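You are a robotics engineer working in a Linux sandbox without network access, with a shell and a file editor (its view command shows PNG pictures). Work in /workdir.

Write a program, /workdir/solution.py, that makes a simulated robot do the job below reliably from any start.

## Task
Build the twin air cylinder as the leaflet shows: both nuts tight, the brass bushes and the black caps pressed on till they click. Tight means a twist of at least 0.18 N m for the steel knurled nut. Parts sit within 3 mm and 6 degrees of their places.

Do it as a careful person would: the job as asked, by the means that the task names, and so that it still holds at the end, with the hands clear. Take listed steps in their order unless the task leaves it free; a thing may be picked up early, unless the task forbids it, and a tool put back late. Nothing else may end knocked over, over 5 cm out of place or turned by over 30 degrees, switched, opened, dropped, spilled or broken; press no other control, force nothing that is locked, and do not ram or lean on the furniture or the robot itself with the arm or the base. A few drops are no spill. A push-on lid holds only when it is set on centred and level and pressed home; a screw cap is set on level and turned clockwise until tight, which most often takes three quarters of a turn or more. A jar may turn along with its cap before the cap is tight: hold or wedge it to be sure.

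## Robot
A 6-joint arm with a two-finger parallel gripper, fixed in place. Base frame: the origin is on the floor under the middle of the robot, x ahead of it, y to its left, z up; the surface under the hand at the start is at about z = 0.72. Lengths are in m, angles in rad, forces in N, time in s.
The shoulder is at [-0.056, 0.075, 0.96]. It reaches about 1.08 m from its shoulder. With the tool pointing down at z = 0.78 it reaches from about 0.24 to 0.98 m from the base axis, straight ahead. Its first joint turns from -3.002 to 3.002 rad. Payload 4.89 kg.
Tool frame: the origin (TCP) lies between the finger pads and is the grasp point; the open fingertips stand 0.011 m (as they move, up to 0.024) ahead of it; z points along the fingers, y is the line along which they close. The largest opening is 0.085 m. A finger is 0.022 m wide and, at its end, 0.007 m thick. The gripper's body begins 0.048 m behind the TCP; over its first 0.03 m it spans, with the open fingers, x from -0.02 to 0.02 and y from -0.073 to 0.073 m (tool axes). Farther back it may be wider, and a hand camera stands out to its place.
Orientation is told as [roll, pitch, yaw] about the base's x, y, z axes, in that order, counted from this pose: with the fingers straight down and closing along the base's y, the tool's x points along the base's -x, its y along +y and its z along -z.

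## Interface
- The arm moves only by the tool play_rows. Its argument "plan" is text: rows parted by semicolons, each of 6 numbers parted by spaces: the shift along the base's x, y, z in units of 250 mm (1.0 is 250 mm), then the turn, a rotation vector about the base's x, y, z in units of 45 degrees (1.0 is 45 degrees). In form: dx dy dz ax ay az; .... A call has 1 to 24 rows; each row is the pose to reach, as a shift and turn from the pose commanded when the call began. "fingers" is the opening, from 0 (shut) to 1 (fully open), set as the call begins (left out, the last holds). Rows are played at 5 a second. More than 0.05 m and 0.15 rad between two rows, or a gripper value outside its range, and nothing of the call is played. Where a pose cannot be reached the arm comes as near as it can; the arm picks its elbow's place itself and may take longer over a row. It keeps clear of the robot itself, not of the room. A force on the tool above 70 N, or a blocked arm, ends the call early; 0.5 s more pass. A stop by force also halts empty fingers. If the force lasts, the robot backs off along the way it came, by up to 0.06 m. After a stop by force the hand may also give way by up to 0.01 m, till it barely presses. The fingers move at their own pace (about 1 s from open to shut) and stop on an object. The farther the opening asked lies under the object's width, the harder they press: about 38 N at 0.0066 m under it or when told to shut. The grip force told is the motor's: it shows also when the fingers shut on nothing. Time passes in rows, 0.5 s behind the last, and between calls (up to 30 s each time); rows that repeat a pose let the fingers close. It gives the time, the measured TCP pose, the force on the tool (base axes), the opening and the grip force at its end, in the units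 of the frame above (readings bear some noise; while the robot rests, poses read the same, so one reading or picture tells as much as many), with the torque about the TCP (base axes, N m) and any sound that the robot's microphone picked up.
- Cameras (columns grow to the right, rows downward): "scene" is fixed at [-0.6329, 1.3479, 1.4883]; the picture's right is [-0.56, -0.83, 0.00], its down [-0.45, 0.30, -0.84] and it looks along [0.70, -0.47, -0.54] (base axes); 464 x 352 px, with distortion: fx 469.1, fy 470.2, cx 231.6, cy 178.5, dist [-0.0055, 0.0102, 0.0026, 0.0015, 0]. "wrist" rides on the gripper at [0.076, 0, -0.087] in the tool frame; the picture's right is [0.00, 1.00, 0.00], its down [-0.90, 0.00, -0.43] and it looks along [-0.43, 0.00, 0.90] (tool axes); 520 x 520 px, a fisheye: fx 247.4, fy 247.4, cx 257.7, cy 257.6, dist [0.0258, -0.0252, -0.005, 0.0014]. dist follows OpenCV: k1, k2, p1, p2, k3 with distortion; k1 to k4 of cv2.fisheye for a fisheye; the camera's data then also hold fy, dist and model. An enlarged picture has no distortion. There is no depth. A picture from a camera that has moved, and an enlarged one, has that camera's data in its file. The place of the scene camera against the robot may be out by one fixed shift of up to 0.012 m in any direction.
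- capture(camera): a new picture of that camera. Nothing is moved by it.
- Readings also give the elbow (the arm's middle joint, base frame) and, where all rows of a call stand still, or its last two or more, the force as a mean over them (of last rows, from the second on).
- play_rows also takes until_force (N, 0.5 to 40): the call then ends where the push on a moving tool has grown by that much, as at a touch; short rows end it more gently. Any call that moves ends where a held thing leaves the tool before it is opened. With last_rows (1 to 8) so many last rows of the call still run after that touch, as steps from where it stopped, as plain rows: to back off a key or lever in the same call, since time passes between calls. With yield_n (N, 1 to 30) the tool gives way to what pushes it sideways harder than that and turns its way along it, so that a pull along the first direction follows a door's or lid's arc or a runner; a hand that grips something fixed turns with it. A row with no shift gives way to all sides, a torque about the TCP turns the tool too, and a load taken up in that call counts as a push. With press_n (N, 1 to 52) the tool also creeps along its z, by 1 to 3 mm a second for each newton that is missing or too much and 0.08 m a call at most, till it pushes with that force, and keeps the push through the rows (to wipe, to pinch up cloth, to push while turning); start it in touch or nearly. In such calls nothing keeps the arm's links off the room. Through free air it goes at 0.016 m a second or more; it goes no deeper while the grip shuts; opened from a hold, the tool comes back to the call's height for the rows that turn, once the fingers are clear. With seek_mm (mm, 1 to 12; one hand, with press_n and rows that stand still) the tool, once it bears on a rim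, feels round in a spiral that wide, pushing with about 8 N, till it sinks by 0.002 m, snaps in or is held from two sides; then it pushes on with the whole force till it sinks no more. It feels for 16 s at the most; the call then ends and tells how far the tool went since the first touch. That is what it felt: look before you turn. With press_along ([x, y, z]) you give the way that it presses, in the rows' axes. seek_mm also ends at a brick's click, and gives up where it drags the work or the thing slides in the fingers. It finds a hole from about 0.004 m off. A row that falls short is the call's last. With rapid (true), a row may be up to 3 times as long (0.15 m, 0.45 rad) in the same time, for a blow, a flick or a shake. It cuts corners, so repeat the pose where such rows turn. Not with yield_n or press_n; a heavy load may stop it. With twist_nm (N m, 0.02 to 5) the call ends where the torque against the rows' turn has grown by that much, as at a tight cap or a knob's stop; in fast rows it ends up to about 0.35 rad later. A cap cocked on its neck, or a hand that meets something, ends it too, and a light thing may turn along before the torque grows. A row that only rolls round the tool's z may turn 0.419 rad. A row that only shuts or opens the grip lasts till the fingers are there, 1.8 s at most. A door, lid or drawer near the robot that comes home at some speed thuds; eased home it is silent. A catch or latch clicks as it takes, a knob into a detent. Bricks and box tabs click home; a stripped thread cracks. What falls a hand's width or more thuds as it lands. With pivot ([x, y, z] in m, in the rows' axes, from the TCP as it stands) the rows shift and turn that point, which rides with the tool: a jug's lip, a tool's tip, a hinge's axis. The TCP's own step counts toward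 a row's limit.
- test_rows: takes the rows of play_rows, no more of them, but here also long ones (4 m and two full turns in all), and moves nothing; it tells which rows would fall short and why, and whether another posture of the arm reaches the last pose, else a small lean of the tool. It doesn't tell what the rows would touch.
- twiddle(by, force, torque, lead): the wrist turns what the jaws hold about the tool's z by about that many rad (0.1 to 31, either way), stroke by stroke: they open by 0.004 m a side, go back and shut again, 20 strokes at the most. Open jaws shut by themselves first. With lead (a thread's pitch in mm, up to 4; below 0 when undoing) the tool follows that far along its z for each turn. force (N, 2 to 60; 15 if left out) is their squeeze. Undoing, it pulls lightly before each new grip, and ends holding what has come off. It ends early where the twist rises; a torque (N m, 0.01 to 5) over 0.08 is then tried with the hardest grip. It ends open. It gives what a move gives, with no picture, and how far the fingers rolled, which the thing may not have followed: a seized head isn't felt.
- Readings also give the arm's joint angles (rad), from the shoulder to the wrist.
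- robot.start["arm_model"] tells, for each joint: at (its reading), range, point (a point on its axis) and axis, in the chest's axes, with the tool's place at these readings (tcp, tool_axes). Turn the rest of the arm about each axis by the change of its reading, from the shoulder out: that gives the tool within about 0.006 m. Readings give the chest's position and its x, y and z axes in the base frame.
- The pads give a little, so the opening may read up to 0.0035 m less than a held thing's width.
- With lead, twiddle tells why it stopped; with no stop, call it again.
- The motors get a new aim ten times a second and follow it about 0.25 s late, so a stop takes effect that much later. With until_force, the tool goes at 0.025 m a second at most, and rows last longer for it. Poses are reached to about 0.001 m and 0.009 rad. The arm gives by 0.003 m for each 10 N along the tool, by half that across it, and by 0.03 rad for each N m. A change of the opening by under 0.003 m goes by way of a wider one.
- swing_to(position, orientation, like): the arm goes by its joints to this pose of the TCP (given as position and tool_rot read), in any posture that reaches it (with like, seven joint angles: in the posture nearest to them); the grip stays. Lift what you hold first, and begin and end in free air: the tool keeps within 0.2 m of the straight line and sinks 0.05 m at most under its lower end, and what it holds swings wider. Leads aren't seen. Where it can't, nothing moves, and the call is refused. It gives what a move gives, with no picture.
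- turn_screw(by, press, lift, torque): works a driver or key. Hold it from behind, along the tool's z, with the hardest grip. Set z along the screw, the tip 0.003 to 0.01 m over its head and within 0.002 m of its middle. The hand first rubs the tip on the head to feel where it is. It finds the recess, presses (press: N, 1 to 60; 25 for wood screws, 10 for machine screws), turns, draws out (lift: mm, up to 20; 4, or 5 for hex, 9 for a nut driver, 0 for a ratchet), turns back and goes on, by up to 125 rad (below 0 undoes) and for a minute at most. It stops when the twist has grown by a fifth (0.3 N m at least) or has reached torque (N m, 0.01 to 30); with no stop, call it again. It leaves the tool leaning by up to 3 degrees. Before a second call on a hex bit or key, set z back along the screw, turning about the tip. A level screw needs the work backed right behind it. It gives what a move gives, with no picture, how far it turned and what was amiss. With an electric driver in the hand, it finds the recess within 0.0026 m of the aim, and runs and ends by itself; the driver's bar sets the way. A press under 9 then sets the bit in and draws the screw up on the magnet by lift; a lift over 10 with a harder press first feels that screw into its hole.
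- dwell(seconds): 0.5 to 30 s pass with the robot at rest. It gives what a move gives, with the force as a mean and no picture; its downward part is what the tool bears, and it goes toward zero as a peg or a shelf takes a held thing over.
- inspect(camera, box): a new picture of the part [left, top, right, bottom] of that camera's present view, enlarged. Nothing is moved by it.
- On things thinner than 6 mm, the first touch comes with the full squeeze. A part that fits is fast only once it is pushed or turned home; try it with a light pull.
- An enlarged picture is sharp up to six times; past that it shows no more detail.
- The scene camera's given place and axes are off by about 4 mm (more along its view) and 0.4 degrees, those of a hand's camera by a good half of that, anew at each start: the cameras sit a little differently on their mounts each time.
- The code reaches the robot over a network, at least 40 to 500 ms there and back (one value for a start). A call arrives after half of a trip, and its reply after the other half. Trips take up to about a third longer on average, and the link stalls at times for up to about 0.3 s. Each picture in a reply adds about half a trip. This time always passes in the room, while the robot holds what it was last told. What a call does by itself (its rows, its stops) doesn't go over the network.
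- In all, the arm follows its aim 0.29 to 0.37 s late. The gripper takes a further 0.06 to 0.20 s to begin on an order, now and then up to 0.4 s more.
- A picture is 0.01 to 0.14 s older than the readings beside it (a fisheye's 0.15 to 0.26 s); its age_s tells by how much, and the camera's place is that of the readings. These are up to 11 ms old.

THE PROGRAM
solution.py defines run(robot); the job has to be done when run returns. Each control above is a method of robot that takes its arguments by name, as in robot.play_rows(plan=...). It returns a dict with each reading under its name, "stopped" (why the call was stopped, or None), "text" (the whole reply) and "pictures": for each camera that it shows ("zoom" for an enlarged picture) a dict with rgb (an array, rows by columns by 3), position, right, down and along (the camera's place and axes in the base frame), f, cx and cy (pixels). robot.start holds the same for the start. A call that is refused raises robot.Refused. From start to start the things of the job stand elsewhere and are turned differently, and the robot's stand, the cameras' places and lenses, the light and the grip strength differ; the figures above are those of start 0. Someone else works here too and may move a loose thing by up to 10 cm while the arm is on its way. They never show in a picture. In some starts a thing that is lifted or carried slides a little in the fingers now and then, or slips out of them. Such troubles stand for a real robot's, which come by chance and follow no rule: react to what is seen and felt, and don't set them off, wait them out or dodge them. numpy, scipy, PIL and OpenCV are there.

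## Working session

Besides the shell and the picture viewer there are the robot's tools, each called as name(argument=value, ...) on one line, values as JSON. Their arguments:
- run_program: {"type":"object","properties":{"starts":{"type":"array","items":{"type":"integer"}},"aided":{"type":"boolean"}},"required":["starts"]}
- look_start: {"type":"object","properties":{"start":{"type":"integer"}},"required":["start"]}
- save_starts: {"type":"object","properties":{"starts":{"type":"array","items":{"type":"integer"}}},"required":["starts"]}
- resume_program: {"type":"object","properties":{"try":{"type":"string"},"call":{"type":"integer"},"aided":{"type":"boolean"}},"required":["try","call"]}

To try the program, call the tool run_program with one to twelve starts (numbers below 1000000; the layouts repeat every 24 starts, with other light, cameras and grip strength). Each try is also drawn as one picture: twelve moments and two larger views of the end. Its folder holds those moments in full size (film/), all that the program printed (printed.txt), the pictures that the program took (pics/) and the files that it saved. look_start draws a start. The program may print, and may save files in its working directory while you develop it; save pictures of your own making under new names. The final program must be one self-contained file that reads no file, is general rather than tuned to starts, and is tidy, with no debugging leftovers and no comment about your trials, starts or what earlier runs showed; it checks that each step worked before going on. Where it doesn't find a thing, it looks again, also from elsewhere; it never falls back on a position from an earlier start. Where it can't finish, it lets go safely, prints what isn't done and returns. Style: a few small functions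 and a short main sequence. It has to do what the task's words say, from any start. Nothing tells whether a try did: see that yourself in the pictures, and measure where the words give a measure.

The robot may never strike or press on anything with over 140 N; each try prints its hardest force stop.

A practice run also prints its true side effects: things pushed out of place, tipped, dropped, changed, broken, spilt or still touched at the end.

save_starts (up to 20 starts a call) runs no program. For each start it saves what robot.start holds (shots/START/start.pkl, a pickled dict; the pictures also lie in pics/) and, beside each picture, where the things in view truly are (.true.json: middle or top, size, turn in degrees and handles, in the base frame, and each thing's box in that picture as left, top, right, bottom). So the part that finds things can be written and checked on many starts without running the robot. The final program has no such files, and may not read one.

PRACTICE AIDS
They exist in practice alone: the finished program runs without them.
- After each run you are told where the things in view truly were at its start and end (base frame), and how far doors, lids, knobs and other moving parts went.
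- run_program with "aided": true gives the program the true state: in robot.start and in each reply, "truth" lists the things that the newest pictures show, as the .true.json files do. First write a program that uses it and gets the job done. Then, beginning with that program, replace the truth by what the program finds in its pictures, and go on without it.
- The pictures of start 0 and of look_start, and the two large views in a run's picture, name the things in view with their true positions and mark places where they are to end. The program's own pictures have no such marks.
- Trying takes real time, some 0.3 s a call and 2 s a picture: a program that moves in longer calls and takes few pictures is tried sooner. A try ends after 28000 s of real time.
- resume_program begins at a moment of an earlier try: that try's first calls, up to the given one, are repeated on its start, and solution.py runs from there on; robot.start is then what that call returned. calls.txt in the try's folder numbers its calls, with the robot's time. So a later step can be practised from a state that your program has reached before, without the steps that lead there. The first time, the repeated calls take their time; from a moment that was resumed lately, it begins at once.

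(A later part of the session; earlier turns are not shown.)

run_program(starts=[27,53,45,48,51,52,54,55,56,57,58,59])

```text
start 27: the program ran to its end; ended at 901 s after 535 calls; force stops 0; side effects: none; picture: runs/025_start27/film.png
truly, at the start (base frame, m): cylinder base middle [0.283, 0.644, 0.785], turned 104.0 degrees; blue cylinder head middle [0.506, 0.846, 0.73], turned -139.0 degrees; red yoke middle [0.668, 0.539, 0.726], turned 49.0 degrees; cylinder barrel middle [0.053, 0.874, 0.765], turned 119.0 degrees; piston rod middle [0.115, 0.8, 0.803], turned 0.0 degrees; white stop sleeve middle [0.278, 0.458, 0.735], turned -2.0 degrees; cylinder barrel middle [0.265, 0.837, 0.765], turned 39.0 degrees; piston rod middle [0.185, 0.8, 0.803], turned 0.0 degrees; white stop sleeve middle [0.024, 0.692, 0.735], turned 158.0 degrees; steel knurled nut middle [0.596, 0.542, 0.73], turned 125.0 degrees; brass guide bush middle [0.403, 0.64, 0.732], turned 52.0 degrees; black buffer cap middle [0.631, 0.855, 0.729], turned -98.0 degrees; steel knurled nut middle [0.39, 0.699, 0.73], turned 18.0 degrees; brass guide bush middle [0.446, 0.559, 0.732], turned -78.0 degrees; black buffer cap middle [0.545, 0.612, 0.729], turned -104.0 degrees
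truly, at the end (base frame, m): cylinder base middle [0.283, 0.644, 0.785], turned 104.0 degrees; blue cylinder head middle [0.275, 0.642, 0.831], turned 104.0 degrees; red yoke middle [0.276, 0.642, 0.876], turned 104.0 degrees; cylinder barrel middle [0.268, 0.667, 0.781], turned 88.0 degrees; cylinder barrel middle [0.281, 0.617, 0.781], turned 23.0 degrees; steel knurled nut middle [0.293, 0.568, 0.851], turned -94.0 degrees; brass guide bush middle [0.269, 0.667, 0.841], turned 66.0 degrees; black buffer cap middle [0.269, 0.667, 0.892], turned -69.0 degrees; steel knurled nut middle [0.256, 0.715, 0.851], turned 87.0 degrees; brass guide bush middle [0.282, 0.617, 0.841], turned -63.0 degrees; black buffer cap middle [0.282, 0.617, 0.892], turned -90.0 degrees
The cylinder is built.
troubles 0 calls 535 clock 901 cpu 129

start 53: the program ran to its end; ended at 893 s after 499 calls; force stops 0; side effects: none; picture: runs/025_start53/film.png
truly, at the start (base frame, m): cylinder base middle [0.691, 0.29, 0.785], turned -39.0 degrees; blue cylinder head middle [1.039, 0.346, 0.73], turned -112.0 degrees; red yoke middle [0.923, 0.209, 0.726], turned -41.0 degrees; cylinder barrel middle [0.433, 0.659, 0.765], turned -110.0 degrees; piston rod middle [0.647, 0.697, 0.803], turned -45.0 degrees; white stop sleeve middle [0.604, 0.528, 0.735], turned -163.0 degrees; cylinder barrel middle [0.783, 0.36, 0.765], turned 39.0 degrees; piston rod middle [0.696, 0.647, 0.803], turned -45.0 degrees; white stop sleeve middle [0.833, 0.593, 0.735], turned 12.0 degrees; steel knurled nut middle [0.721, 0.474, 0.73], turned 162.0 degrees; brass guide bush middle [0.777, 0.549, 0.732], turned 159.0 degrees; black buffer cap middle [0.899, 0.008, 0.729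], turned -95.0 degrees; steel knurled nut middle [0.786, 0.161, 0.73], turned -71.0 degrees; brass guide bush middle [0.831, 0.295, 0.732], turned -170.0 degrees; black buffer cap middle [0.82, 0.122, 0.729], turned -69.0 degrees
truly, at the end (base frame, m): cylinder base middle [0.691, 0.29, 0.785], turned -39.0 degrees; blue cylinder head middle [0.697, 0.297, 0.831], turned -39.0 degrees; red yoke middle [0.697, 0.297, 0.876], turned -39.0 degrees; cylinder barrel middle [0.677, 0.313, 0.781], turned -135.0 degrees; cylinder barrel middle [0.717, 0.281, 0.781], turned 59.0 degrees; steel knurled nut middle [0.638, 0.345, 0.851], turned 52.0 degrees; brass guide bush middle [0.677, 0.314, 0.841], turned 150.0 degrees; black buffer cap middle [0.717, 0.281, 0.892], turned -75.0 degrees; steel knurled nut middle [0.756, 0.249, 0.851], turned 78.0 degrees; black buffer cap middle [0.677, 0.313, 0.892], turned -49.0 degrees
The cylinder is built.
troubles 0 calls 499 clock 893 cpu 126

start 45: the program ran to its end; ended at 985 s after 534 calls; force stops 0; side effects: none; picture: runs/025_start45/film.png
truly, at the start (base frame, m): cylinder base middle [0.546, 0.517, 0.785], turned 42.0 degrees; blue cylinder head middle [0.76, 0.617, 0.73], turned 156.0 degrees; red yoke middle [0.783, 0.198, 0.726], turned 69.0 degrees; cylinder barrel middle [0.362, 0.671, 0.765], turned -97.0 degrees; piston rod middle [0.47, 0.732, 0.803], turned -45.0 degrees; white stop sleeve middle [0.402, 0.776, 0.735], turned -151.0 degrees; cylinder barrel middle [0.342, 0.824, 0.765], turned -107.0 degrees; piston rod middle [0.519, 0.683, 0.803], turned -45.0 degrees; white stop sleeve middle [0.228, 0.665, 0.735], turned 80.0 degrees; steel knurled nut middle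 [0.8, 0.394, 0.73], turned 135.0 degrees; brass guide bush middle [0.718, 0.122, 0.732], turned -47.0 degrees; black buffer cap middle [0.757, 0.503, 0.729], turned -162.0 degrees; steel knurled nut middle [0.763, 0.276, 0.73], turned -15.0 degrees; brass guide bush middle [0.616, 0.237, 0.732], turned 115.0 degrees; black buffer cap middle [0.444, 0.418, 0.729], turned 71.0 degrees
truly, at the end (base frame, m): cylinder base middle [0.546, 0.517, 0.785], turned 42.0 degrees; blue cylinder head middle [0.541, 0.524, 0.831], turned -138.0 degrees; red yoke middle [0.541, 0.524, 0.876], turned 42.0 degrees; cylinder barrel middle [0.521, 0.507, 0.781], turned -145.0 degrees; cylinder barrel middle [0.56, 0.541, 0.781], turned -155.0 degrees; steel knurled nut middle [0.597, 0.575, 0.851], turned 59.0 degrees; brass guide bush middle [0.56, 0.542, 0.841], turned -5.0 degrees; black buffer cap middle [0.521, 0.507, 0.892], turned -151.0 degrees; steel knurled nut middle [0.484, 0.473, 0.851], turned 176.0 degrees; brass guide bush middle [0.522, 0.507, 0.841], turned 97.0 degrees; black buffer cap middle [0.56, 0.541, 0.892], turned 24.0 degrees; leaflet middle [0.861, 0.768, 0.853], turned -44.0 degrees
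The cylinder is built.
troubles 0 calls 534 clock 985 cpu 124

start 48: the program ran to its end; ended at 1018 s after 526 calls; force stops 0; side effects: none; picture: runs/025_start48/film.png
truly, at the start (base frame, m): cylinder base middle [0.405, 0.815, 0.785], turned 137.0 degrees; blue cylinder head middle [0.226, 0.676, 0.73], turned -72.0 degrees; red yoke middle [-0.016, 0.927, 0.726], turned -24.0 degrees; cylinder barrel middle [0.426, 0.446, 0.765], turned 13.0 degrees; piston rod middle [0.435, 0.65, 0.803], turned 180.0 degrees; white stop sleeve middle [0.258, 0.804, 0.735], turned -61.0 degrees; cylinder barrel middle [0.392, 0.522, 0.765], turned -143.0 degrees; piston rod middle [0.365, 0.65, 0.803], turned 180.0 degrees; white stop sleeve middle [0.567, 0.549, 0.735], turned 49.0 degrees; steel knurled nut middle [0.119, 0.788, 0.73], turned -44.0 degrees; brass guide bush middle [-0.098, 0.677, 0.732], turned -110.0 degrees; black buffer cap middle [0.12, 0.902, 0.729], turned -21.0 degrees; steel knurled nut middle [0.051, 0.592, 0.73], turned -165.0 degrees; brass guide bush middle [0.03, 0.703, 0.732], turned -99.0 degrees; black buffer cap middle [0.011, 0.789, 0.729], turned 31.0 degrees; leaflet middle [0.106, 0.389, 0.853], turned 173.0 degrees
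truly, at the end (base frame, m): cylinder base middle [0.388, 0.797, 0.785], turned 137.0 degrees; blue cylinder head middle [0.382, 0.79, 0.831], turned -44.0 degrees; red yoke middle [0.382, 0.79, 0.876], turned -44.0 degrees; cylinder barrel middle [0.363, 0.808, 0.781], turned 15.0 degrees; cylinder barrel middle [0.401, 0.773, 0.781], turned 175.0 degrees; steel knurled nut middle [0.437, 0.738, 0.851], turned -95.0 degrees; brass guide bush middle [0.364, 0.808, 0.841], turned -138.0 degrees; black buffer cap middle [0.401, 0.772, 0.892], turned -5.0 degrees; steel knurled nut middle [0.327, 0.842, 0.851], turned 37.0 degrees; brass guide bush middle [0.401, 0.772, 0.841], turned -128.0 degrees; black buffer cap middle [0.363, 0.808, 0.892], turned 3.0 degrees
The cylinder is built.
troubles 1 calls 526 clock 1018 cpu 150

start 51: the program ran to its end; ended at 1287 s after 602 calls; force stops 0; side effects: none; picture: runs/025_start51/film.png
truly, at the start (base frame, m): cylinder base middle [0.283, 0.644, 0.785], turned 104.0 degrees; blue cylinder head middle [0.506, 0.846, 0.73], turned -139.0 degrees; red yoke middle [0.668, 0.539, 0.726], turned 49.0 degrees; cylinder barrel middle [0.053, 0.874, 0.765], turned 119.0 degrees; piston rod middle [0.115, 0.8, 0.803], turned 0.0 degrees; white stop sleeve middle [0.278, 0.458, 0.735], turned -2.0 degrees; cylinder barrel middle [0.265, 0.837, 0.765], turned 39.0 degrees; piston rod middle [0.185, 0.8, 0.803], turned 0.0 degrees; white stop sleeve middle [0.024, 0.692, 0.735], turned 158.0 degrees; steel knurled nut middle [0.596, 0.542, 0.73], turned 125.0 degrees; brass guide bush middle [0.403, 0.64, 0.732], turned 52.0 degrees; black buffer cap middle [0.631, 0.855, 0.729], turned -98.0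 degrees; steel knurled nut middle [0.39, 0.699, 0.73], turned 18.0 degrees; brass guide bush middle [0.446, 0.559, 0.732], turned -78.0 degrees; black buffer cap middle [0.545, 0.612, 0.729], turned -104.0 degrees
truly, at the end (base frame, m): cylinder base middle [0.283, 0.644, 0.785], turned 104.0 degrees; blue cylinder head middle [0.275, 0.642, 0.831], turned 104.0 degrees; red yoke middle [0.275, 0.642, 0.876], turned 104.0 degrees; cylinder barrel middle [0.28, 0.617, 0.781], turned 103.0 degrees; cylinder barrel middle [0.268, 0.667, 0.781], turned 7.0 degrees; steel knurled nut middle [0.256, 0.716, 0.851], turned -94.0 degrees; brass guide bush middle [0.268, 0.667, 0.841], turned -61.0 degrees; black buffer cap middle [0.268, 0.667, 0.892], turned -70.0 degrees; steel knurled nut middle [0.293, 0.568, 0.851], turned 45.0 degrees; brass guide bush middle [0.281, 0.617, 0.841], turned -109.0 degrees; black buffer cap middle [0.281, 0.617, 0.892], turned -90.0 degrees
The cylinder is built.
troubles 3 calls 602 clock 1287 cpu 218

start 52: the program ran to its end; ended at 1073 s after 536 calls; force stops 0; side effects: none; picture: runs/025_start52/film.png
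truly, at the start (base frame, m): cylinder base middle [0.746, 0.488, 0.785], turned -122.0 degrees; blue cylinder head middle [0.604, 0.23, 0.73], turned -47.0 degrees; red yoke middle [0.901, 0.183, 0.726], turned 27.0 degrees; cylinder barrel middle [0.516, 0.46, 0.765], turned 86.0 degrees; piston rod middle [0.541, 0.661, 0.803], turned -45.0 degrees; white stop sleeve middle [0.436, 0.777, 0.735], turned -158.0 degrees; cylinder barrel middle [0.301, 0.615, 0.765], turned -159.0 degrees; piston rod middle [0.59, 0.612, 0.803], turned -45.0 degrees; white stop sleeve middle [0.665, 0.629, 0.735], turned 82.0 degrees; steel knurled nut middle [0.909, 0.437, 0.73], turned 165.0 degrees; brass guide bush middle [0.917, 0.096, 0.732], turned -95.0 degrees; black buffer cap middle [0.863, 0.279, 0.729], turned -38.0 degrees; steel knurled nut middle [0.694, 0.066, 0.73], turned 146.0 degrees; brass guide bush middle [0.781, 0.382, 0.732], turned -86.0 degrees; black buffer cap middle [0.917, 0.346, 0.729], turned -100.0 degrees
truly, at the end (base frame, m): cylinder base middle [0.706, 0.482, 0.785], turned -123.0 degrees; blue cylinder head middle [0.714, 0.478, 0.831], turned 57.0 degrees; red yoke middle [0.714, 0.478, 0.876], turned 58.0 degrees; cylinder barrel middle [0.728, 0.499, 0.781], turned 98.0 degrees; cylinder barrel middle [0.7, 0.455, 0.781], turned -132.0 degrees; steel knurled nut middle [0.672, 0.413, 0.851], turned -159.0 degrees; brass guide bush middle [0.728, 0.5, 0.841], turned -53.0 degrees; black buffer cap middle [0.728, 0.5, 0.892], turned -25.0 degrees; steel knurled nut middle [0.755, 0.541, 0.851], turned 164.0 degrees; brass guide bush middle [0.7, 0.456, 0.841], turned -59.0 degrees; black buffer cap middle [0.7, 0.456, 0.892], turned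 -87.0 degrees; leaflet middle [0.95, 0.595, 0.853], turned -43.0 degrees
The cylinder is built.
troubles 0 calls 536 clock 1072 cpu 146

start 54: the program ran to its end; ended at 832 s after 472 calls; force stops 0; side effects: none; picture: runs/025_start54/film.png
truly, at the start (base frame, m): cylinder base middle [0.628, 0.036, 0.785], turned 139.0 degrees; blue cylinder head middle [0.92, 0.01, 0.73], turned -32.0 degrees; red yoke middle [0.879, 0.218, 0.726], turned 12.0 degrees; cylinder barrel middle [0.385, 0.509, 0.765], turned 103.0 degrees; piston rod middle [0.576, 0.414, 0.803], turned -45.0 degrees; white stop sleeve middle [0.438, 0.449, 0.735], turned -129.0 degrees; cylinder barrel middle [0.743, 0.101, 0.765], turned -117.0 degrees; piston rod middle [0.626, 0.364, 0.803], turned -45.0 degrees; white stop sleeve middle [0.491, 0.097, 0.735], turned 88.0 degrees; steel knurled nut middle [0.809, 0.12, 0.73], turned 129.0 degrees; brass guide bush middle [0.646, 0.241, 0.732], turned 149.0 degrees; black buffer cap middle [0.797, 0.173, 0.729], turned -155.0 degrees; steel knurled nut middle [0.854, 0.333, 0.73], turned 117.0 degrees; brass guide bush middle [0.55, 0.161, 0.732], turned 20.0 degrees; black buffer cap middle [0.902, 0.139, 0.729], turned 94.0 degrees
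truly, at the end (base frame, m): cylinder base middle [0.628, 0.036, 0.785], turned 139.0 degrees; blue cylinder head middle [0.623, 0.029, 0.831], turned -41.0 degrees; red yoke middle [0.622, 0.029, 0.876], turned -41.0 degrees; cylinder barrel middle [0.603, 0.046, 0.781], turned 62.0 degrees; cylinder barrel middle [0.642, 0.012, 0.781], turned -83.0 degrees; steel knurled nut middle [0.68, -0.021, 0.851], turned -24.0 degrees; brass guide bush middle [0.603, 0.046, 0.841], turned 123.0 degrees; black buffer cap middle [0.603, 0.046, 0.892], turned -166.0 degrees; steel knurled nut middle [0.565, 0.079, 0.851], turned -109.0 degrees; brass guide bush middle [0.642, 0.012, 0.841], turned 9.0 degrees; black buffer cap middle [0.642, 0.012, 0.892], turned 83.0 degrees
The cylinder is built.
troubles 0 calls 472 clock 832 cpu 116

start 55: the program ran to its end; ended at 1083 s after 565 calls; force stops 0; side effects: none; picture: runs/025_start55/film.png
truly, at the start (base frame, m): cylinder base middle [0.648, 0.417, 0.785], turned -46.0 degrees; blue cylinder head middle [0.764, 0.226, 0.73], turned -41.0 degrees; red yoke middle [1.049, 0.253, 0.726], turned 169.0 degrees; cylinder barrel middle [0.485, 0.517, 0.765], turned -70.0 degrees; piston rod middle [0.576, 0.626, 0.803], turned -45.0 degrees; white stop sleeve middle [0.755, 0.551, 0.735], turned 117.0 degrees; cylinder barrel middle [0.468, 0.335, 0.765], turned -131.0 degrees; piston rod middle [0.626, 0.576, 0.803], turned -45.0 degrees; white stop sleeve middle [0.519, 0.601, 0.735], turned 99.0 degrees; steel knurled nut middle [0.569, 0.299, 0.73], turned 6.0 degrees; brass guide bush middle [0.776, 0.491, 0.732], turned -134.0 degrees; black buffer cap middle [0.806, 0.298, 0.729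], turned 165.0 degrees; steel knurled nut middle [0.928, 0.11, 0.73], turned 35.0 degrees; brass guide bush middle [0.785, 0.391, 0.732], turned 145.0 degrees; black buffer cap middle [0.877, 0.192, 0.729], turned -123.0 degrees
truly, at the end (base frame, m): cylinder base middle [0.648, 0.417, 0.785], turned -46.0 degrees; blue cylinder head middle [0.655, 0.423, 0.831], turned -46.0 degrees; red yoke middle [0.655, 0.423, 0.876], turned -46.0 degrees; cylinder barrel middle [0.673, 0.405, 0.781], turned -71.0 degrees; cylinder barrel middle [0.637, 0.442, 0.781], turned -117.0 degrees; steel knurled nut middle [0.707, 0.369, 0.851], turned 36.0 degrees; brass guide bush middle [0.673, 0.405, 0.841], turned -135.0 degrees; black buffer cap middle [0.673, 0.405, 0.892], turned 178.0 degrees; steel knurled nut middle [0.602, 0.478, 0.851], turned -90.0 degrees; brass guide bush middle [0.637, 0.442, 0.841], turned 159.0 degrees; black buffer cap middle [0.637, 0.442, 0.892], turned -117.0 degrees; leaflet middle [0.914, 0.675, 0.853], turned -47.0 degrees
The cylinder is built.
troubles 3 calls 565 clock 1083 cpu 206

start 56: the program ran to its end; ended at 1279 s after 578 calls; force stops 0; side effects: none; picture: runs/025_start56/film.png
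truly, at the start (base frame, m): cylinder base middle [0.503, 0.551, 0.785], turned -34.0 degrees; blue cylinder head middle [0.566, 0.257, 0.73], turned -47.0 degrees; red yoke middle [0.868, 0.047, 0.726], turned 22.0 degrees; cylinder barrel middle [0.632, 0.695, 0.765], turned -162.0 degrees; piston rod middle [0.505, 0.697, 0.803], turned -45.0 degrees; white stop sleeve middle [0.347, 0.546, 0.735], turned -146.0 degrees; cylinder barrel middle [0.297, 0.472, 0.765], turned -18.0 degrees; piston rod middle [0.555, 0.647, 0.803], turned -45.0 degrees; white stop sleeve middle [0.529, 0.387, 0.735], turned -5.0 degrees; steel knurled nut middle [0.634, 0.58, 0.73], turned 57.0 degrees; brass guide bush middle [0.977, 0.294, 0.732], turned -110.0 degrees; black buffer cap middle [0.663, 0.407, 0.729], turned 39.0 degrees; steel knurled nut middle [0.651, 0.485, 0.73], turned 155.0 degrees; brass guide bush middle [0.865, 0.32, 0.732], turned 26.0 degrees; black buffer cap middle [0.724, 0.285, 0.729], turned -22.0 degrees
truly, at the end (base frame, m): cylinder base middle [0.503, 0.551, 0.785], turned -34.0 degrees; blue cylinder head middle [0.508, 0.558, 0.831], turned -34.0 degrees; red yoke middle [0.508, 0.558, 0.876], turned 146.0 degrees; cylinder barrel middle [0.487, 0.573, 0.781], turned -151.0 degrees; cylinder barrel middle [0.53, 0.544, 0.781], turned -22.0 degrees; steel knurled nut middle [0.571, 0.516, 0.851], turned 37.0 degrees; brass guide bush middle [0.53, 0.544, 0.841], turned -108.0 degrees; black buffer cap middle [0.53, 0.544, 0.892], turned 47.0 degrees; steel knurled nut middle [0.445, 0.601, 0.851], turned -12.0 degrees; brass guide bush middle [0.487, 0.573, 0.841], turned 52.0 degrees; black buffer cap middle [0.487, 0.573, 0.892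], turned 4.0 degrees; leaflet middle [0.858, 0.708, 0.853], turned -53.0 degrees
The cylinder is built.
troubles 3 calls 578 clock 1279 cpu 200

start 57: the program ran to its end; ended at 1022 s after 512 calls; force stops 0; side effects: none; picture: runs/025_start57/film.png
truly, at the start (base frame, m): cylinder base middle [0.529, 0.504, 0.785], turned 137.0 degrees; blue cylinder head middle [0.802, 0.547, 0.73], turned -158.0 degrees; red yoke middle [0.54, 0.284, 0.726], turned -2.0 degrees; cylinder barrel middle [0.159, 0.585, 0.765], turned 154.0 degrees; piston rod middle [0.293, 0.838, 0.803], turned -45.0 degrees; white stop sleeve middle [0.468, 0.659, 0.735], turned -68.0 degrees; cylinder barrel middle [0.407, 0.679, 0.765], turned 149.0 degrees; piston rod middle [0.343, 0.789, 0.803], turned -45.0 degrees; white stop sleeve middle [0.499, 0.715, 0.735], turned -114.0 degrees; steel knurled nut middle [0.662, 0.582, 0.73], turned -20.0 degrees; brass guide bush middle [0.441, 0.622, 0.732], turned 121.0 degrees; black buffer cap middle [0.687, 0.359, 0.729], turned 144.0 degrees; steel knurled nut middle [0.577, 0.616, 0.73], turned 107.0 degrees; brass guide bush middle [0.385, 0.481, 0.732], turned -153.0 degrees; black buffer cap middle [0.403, 0.42, 0.729], turned -173.0 degrees
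truly, at the end (base frame, m): cylinder base middle [0.529, 0.505, 0.785], turned 137.0 degrees; blue cylinder head middle [0.524, 0.499, 0.831], turned -43.0 degrees; red yoke middle [0.525, 0.499, 0.876], turned -43.0 degrees; cylinder barrel middle [0.543, 0.481, 0.781], turned 121.0 degrees; cylinder barrel middle [0.505, 0.517, 0.781], turned 143.0 degrees; steel knurled nut middle [0.468, 0.551, 0.851], turned -113.0 degrees; brass guide bush middle [0.543, 0.481, 0.841], turned 107.0 degrees; black buffer cap middle [0.505, 0.517, 0.892], turned 161.0 degrees; steel knurled nut middle [0.579, 0.447, 0.851], turned 106.0 degrees; brass guide bush middle [0.505, 0.517, 0.841], turned -151.0 degrees; black buffer cap middle [0.543, 0.481, 0.892], turned -178.0 degrees; leaflet middle [0.646, 0.856, 0.853], turned -32.0 degrees
The cylinder is built.
troubles 1 calls 512 clock 1022 cpu 145

start 58: the program ran to its end; ended at 976 s after 539 calls; force stops 0; side effects: none; picture: runs/025_start58/film.png
truly, at the start (base frame, m): cylinder base middle [0.636, 0.125, 0.785], turned -29.0 degrees; blue cylinder head middle [0.939, 0.355, 0.73], turned -38.0 degrees; red yoke middle [0.968, 0.164, 0.726], turned -48.0 degrees; cylinder barrel middle [0.724, 0.397, 0.765], turned 33.0 degrees; piston rod middle [0.576, 0.626, 0.803], turned -45.0 degrees; white stop sleeve middle [0.609, 0.742, 0.735], turned 108.0 degrees; cylinder barrel middle [0.743, 0.452, 0.765], turned 137.0 degrees; piston rod middle [0.626, 0.577, 0.803], turned -45.0 degrees; white stop sleeve middle [0.586, 0.406, 0.735], turned 174.0 degrees; steel knurled nut middle [0.865, 0.466, 0.73], turned 59.0 degrees; brass guide bush middle [0.635, 0.326, 0.732],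 turned -126.0 degrees; black buffer cap middle [0.784, 0.002, 0.729], turned 79.0 degrees; steel knurled nut middle [0.846, 0.015, 0.73], turned 55.0 degrees; brass guide bush middle [0.758, 0.148, 0.732], turned -161.0 degrees; black buffer cap middle [0.735, 0.229, 0.729], turned -9.0 degrees
truly, at the end (base frame, m): cylinder base middle [0.636, 0.126, 0.785], turned -29.0 degrees; blue cylinder head middle [0.64, 0.133, 0.831], turned -29.0 degrees; red yoke middle [0.641, 0.133, 0.876], turned -28.0 degrees; cylinder barrel middle [0.618, 0.146, 0.781], turned 18.0 degrees; cylinder barrel middle [0.663, 0.121, 0.781], turned 168.0 degrees; steel knurled nut middle [0.574, 0.17, 0.851], turned -114.0 degrees; black buffer cap middle [0.663, 0.121, 0.892], turned 95.0 degrees; steel knurled nut middle [0.707, 0.097, 0.851], turned -71.0 degrees; brass guide bush middle [0.663, 0.121, 0.841], turned -100.0 degrees; black buffer cap middle [0.618, 0.145, 0.892], turned -23.0 degrees
The cylinder is built.
troubles 0 calls 539 clock 976 cpu 130

start 59: the program ran to its end; ended at 1161 s after 578 calls; force stops 0; side effects: none; picture: runs/025_start59/film.png
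truly, at the start (base frame, m): cylinder base middle [0.717, 0.228, 0.785], turned -59.0 degrees; blue cylinder head middle [0.848, 0.42, 0.73], turned -142.0 degrees; red yoke middle [0.851, 0.274, 0.726], turned -123.0 degrees; cylinder barrel middle [0.439, 0.724, 0.765], turned 85.0 degrees; piston rod middle [0.505, 0.767, 0.803], turned -45.0 degrees; white stop sleeve middle [0.694, 0.628, 0.735], turned -153.0 degrees; cylinder barrel middle [0.648, 0.482, 0.765], turned -6.0 degrees; piston rod middle [0.555, 0.718, 0.803], turned -45.0 degrees; white stop sleeve middle [0.54, 0.656, 0.735], turned 27.0 degrees; steel knurled nut middle [0.999, 0.355, 0.73], turned -168.0 degrees; brass guide bush middle [0.585, 0.531, 0.732], turned 16.0 degrees; black buffer cap middle [0.894, 0.364, 0.729], turned -103.0 degrees; steel knurled nut middle [0.526, 0.584, 0.73], turned 141.0 degrees; brass guide bush middle [0.866, 0.148, 0.732], turned 20.0 degrees; black buffer cap middle [0.703, 0.523, 0.729], turned 170.0 degrees
truly, at the end (base frame, m): cylinder base middle [0.718, 0.229, 0.785], turned -59.0 degrees; blue cylinder head middle [0.727, 0.233, 0.831], turned 122.0 degrees; red yoke middle [0.726, 0.234, 0.876], turned -59.0 degrees; cylinder barrel middle [0.74, 0.211, 0.781], turned 87.0 degrees; cylinder barrel middle [0.713, 0.256, 0.781], turned -18.0 degrees; steel knurled nut middle [0.766, 0.168, 0.851], turned 164.0 degrees; brass guide bush middle [0.713, 0.256, 0.841], turned -12.0 degrees; black buffer cap middle [0.74, 0.211, 0.892], turned -116.0 degrees; steel knurled nut middle [0.687, 0.298, 0.851], turned -87.0 degrees; brass guide bush middle [0.74, 0.211, 0.841], turned 22.0 degrees; black buffer cap middle [0.713, 0.256, 0.892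], turned 142.0 degrees
The cylinder is built.
troubles 2 calls 578 clock 1161 cpu 181
```

```bash
cd /workdir; for r in runs/025_*; do echo "== $r $(grep FIRM $r/log.txt | awk '{print $4}' | tr '\n' ' ')"; grep TROUBLE $r/log.txt | sed 's/  */ /g'; done; ls runs/025_start53/film; cp -r src old/src6
```

```text
== runs/025_start27 0.23 0.30 0.26 
== runs/025_start45 0.30 0.34 0.26 
== runs/025_start48 0.33 0.33 0.40 
#107 t232 TROUBLE the piston rod is not where it should be
== runs/025_start51 0.35 0.33 0.38 
#196 t442 TROUBLE the nut is not where it should be
#451 t952 TROUBLE stopped in row 8: the held thing left the tool; the commanded pose is now the measured one
#521 t1130 TROUBLE stopped in row 7: the held thing left the tool; the commanded pose is now the measured one
== runs/025_start52 0.38 0.33 0.40 
== runs/025_start53 0.35 0.38 0.38 
== runs/025_start54 0.34 0.33 0.33 
== runs/025_start55 0.35 0.34 0.34 
#149 t297 TROUBLE stopped in row 8: the held thing left the tool; the commanded pose is now the measured one
#258 t517 TROUBLE stopped in row 8: the held thing left the tool; the commanded pose is now the measured one
#480 t917 TROUBLE the yoke is not where it should be
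== runs/025_start56 0.31 0.35 0.29 
#169 t397 TROUBLE stopped in row 3: the held thing left the tool; the commanded pose is now the measured one
#422 t922 TROUBLE stopped in row 13: the held thing left the tool; the commanded pose is now the measured one
#436 t973 TROUBLE the bush is not in the fingers
== runs/025_start57 0.33 0.39 0.35 
#65 t149 TROUBLE stopped in row 8: the held thing left the tool; the commanded pose is now the measured one
== runs/025_start58 0.36 0.29 0.34 
== runs/025_start59 0.33 0.38 0.37 
#119 t246 TROUBLE stopped in row 21: the held thing left the tool; the commanded pose is now the measured one
#262 t560 TROUBLE stopped in row 8: the held thing left the tool; the commanded pose is now the measured one
00_0s.png
01_30s.png
02_82s.png
03_107s.png
04_135s.png
05_201s.png
06_264s.png
07_381s.png
08_476s.png
09_596s.png
10_819s.png
11_893s.png
```

View /workdir/runs/025_start58/film.png

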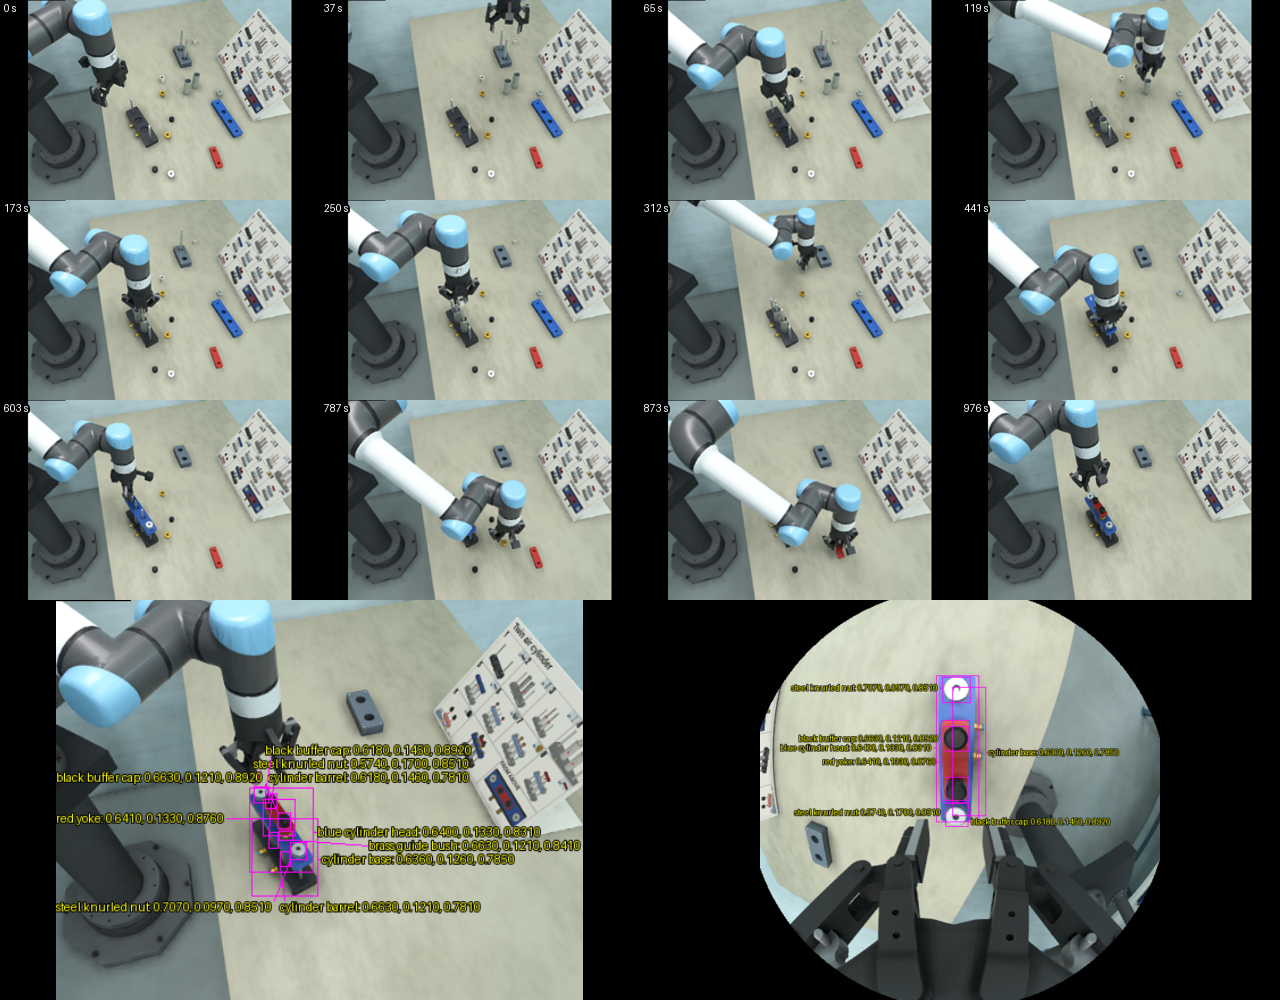

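```bash
cd /workdir && for r in runs/025_*; do echo "$r snaps $(grep -c 'snap' $r/log.txt) pops $(grep -c ' pop' $r/log.txt) crack $(grep -c crack $r/log.txt) thud $(grep -c thud $r/log.txt)"; done; grep -n 'STEP tighten' runs/025_start27/log.txt; awk '/STEP tighten/{f=1} /STEP fit bush/{f=0} f' runs/025_start27/log.txt | grep -v 'see\|> ' | sed 's/; the commanded pose is now the measured one//; s/  */ /g' | awk '{ if ($0 ~ /play 1 \[/) { for(i=1;i<=NF;i++) if($i=="Tz") printf "%s ", $(i+1) } else if ($0 ~ /twist|FIRM|STEP/) print "\n" substr($0,1,170) }'
```

```text
runs/025_start27 snaps 4 pops 0 crack 0 thud 0
runs/025_start45 snaps 4 pops 0 crack 0 thud 0
runs/025_start48 snaps 4 pops 0 crack 0 thud 0
runs/025_start51 snaps 4 pops 0 crack 0 thud 0
runs/025_start52 snaps 4 pops 0 crack 0 thud 0
runs/025_start53 snaps 4 pops 0 crack 0 thud 0
runs/025_start54 snaps 4 pops 0 crack 0 thud 0
runs/025_start55 snaps 4 pops 0 crack 0 thud 0
runs/025_start56 snaps 4 pops 0 crack 0 thud 1
runs/025_start57 snaps 4 pops 0 crack 0 thud 0
runs/025_start58 snaps 4 pops 0 crack 0 thud 0
runs/025_start59 snaps 4 pops 0 crack 0 thud 1
530:#312 t582  == STEP tighten nut cpu106
545:#324 t602  == STEP tighten nut cpu106
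581:#356 t641  == STEP tighten nut cpu107
617:#388 t682  == STEP tighten nut cpu107

#312 t582 == STEP tighten nut cpu106

#321 t598 . play 24 {'twist_nm': 0.2} [256.2 715.5 873.8] j-0.30 F [-0.8, -0.4, 1.6] Tz 0.04 w28.0 

#324 t602 == STEP tighten nut cpu106

#333 t619 . play 24 {'twist_nm': 0.2} [293.3 568.1 873.3] j-0.36 F [0.2, 0.4, 0.9] Tz -0.12 w27.1 stopped in row 24: the torque grew by the amount asked
0.22 0.23 0.23 0.22 0.18 0.14 0.09 0.08 0.06 -0.04 0.04 0.24 0.22 0.25 0.23 0.18 0.09 0.13 0.08 0.07 
#353 t638 FIRM 0.23 in 20

#356 t641 == STEP tighten nut cpu107

#365 t658 . play 24 {'twist_nm': 0.2} [256.2 715.4 872.9] j-1.87 F [0.3, -0.8, 0.1] Tz -0.16 w27.2 stopped in row 9: the torque grew by the amount asked
0.18 0.18 0.14 0.23 0.24 0.2 0.24 0.27 0.16 0.25 0.24 0.22 0.32 0.32 0.34 0.23 0.19 0.2 0.09 0.09 
#385 t679 FIRM 0.30 in 20

#388 t682 == STEP tighten nut cpu107

#397 t695 . play 24 {'twist_nm': 0.2} [293.6 568.1 872.2] j-2.35 F [-0.7, 0.3, 0.2] Tz -0.02 w27.1 stopped in row 6: the torque grew by the amount asked
0.25 0.22 0.16 0.18 0.16 0.1 0.07 0.04 -0.02 0.18 0.33 0.28 0.23 0.17 0.09 0.13 0.05 0.1 0.03 0.09 
#417 t715 FIRM 0.26 in 20
```

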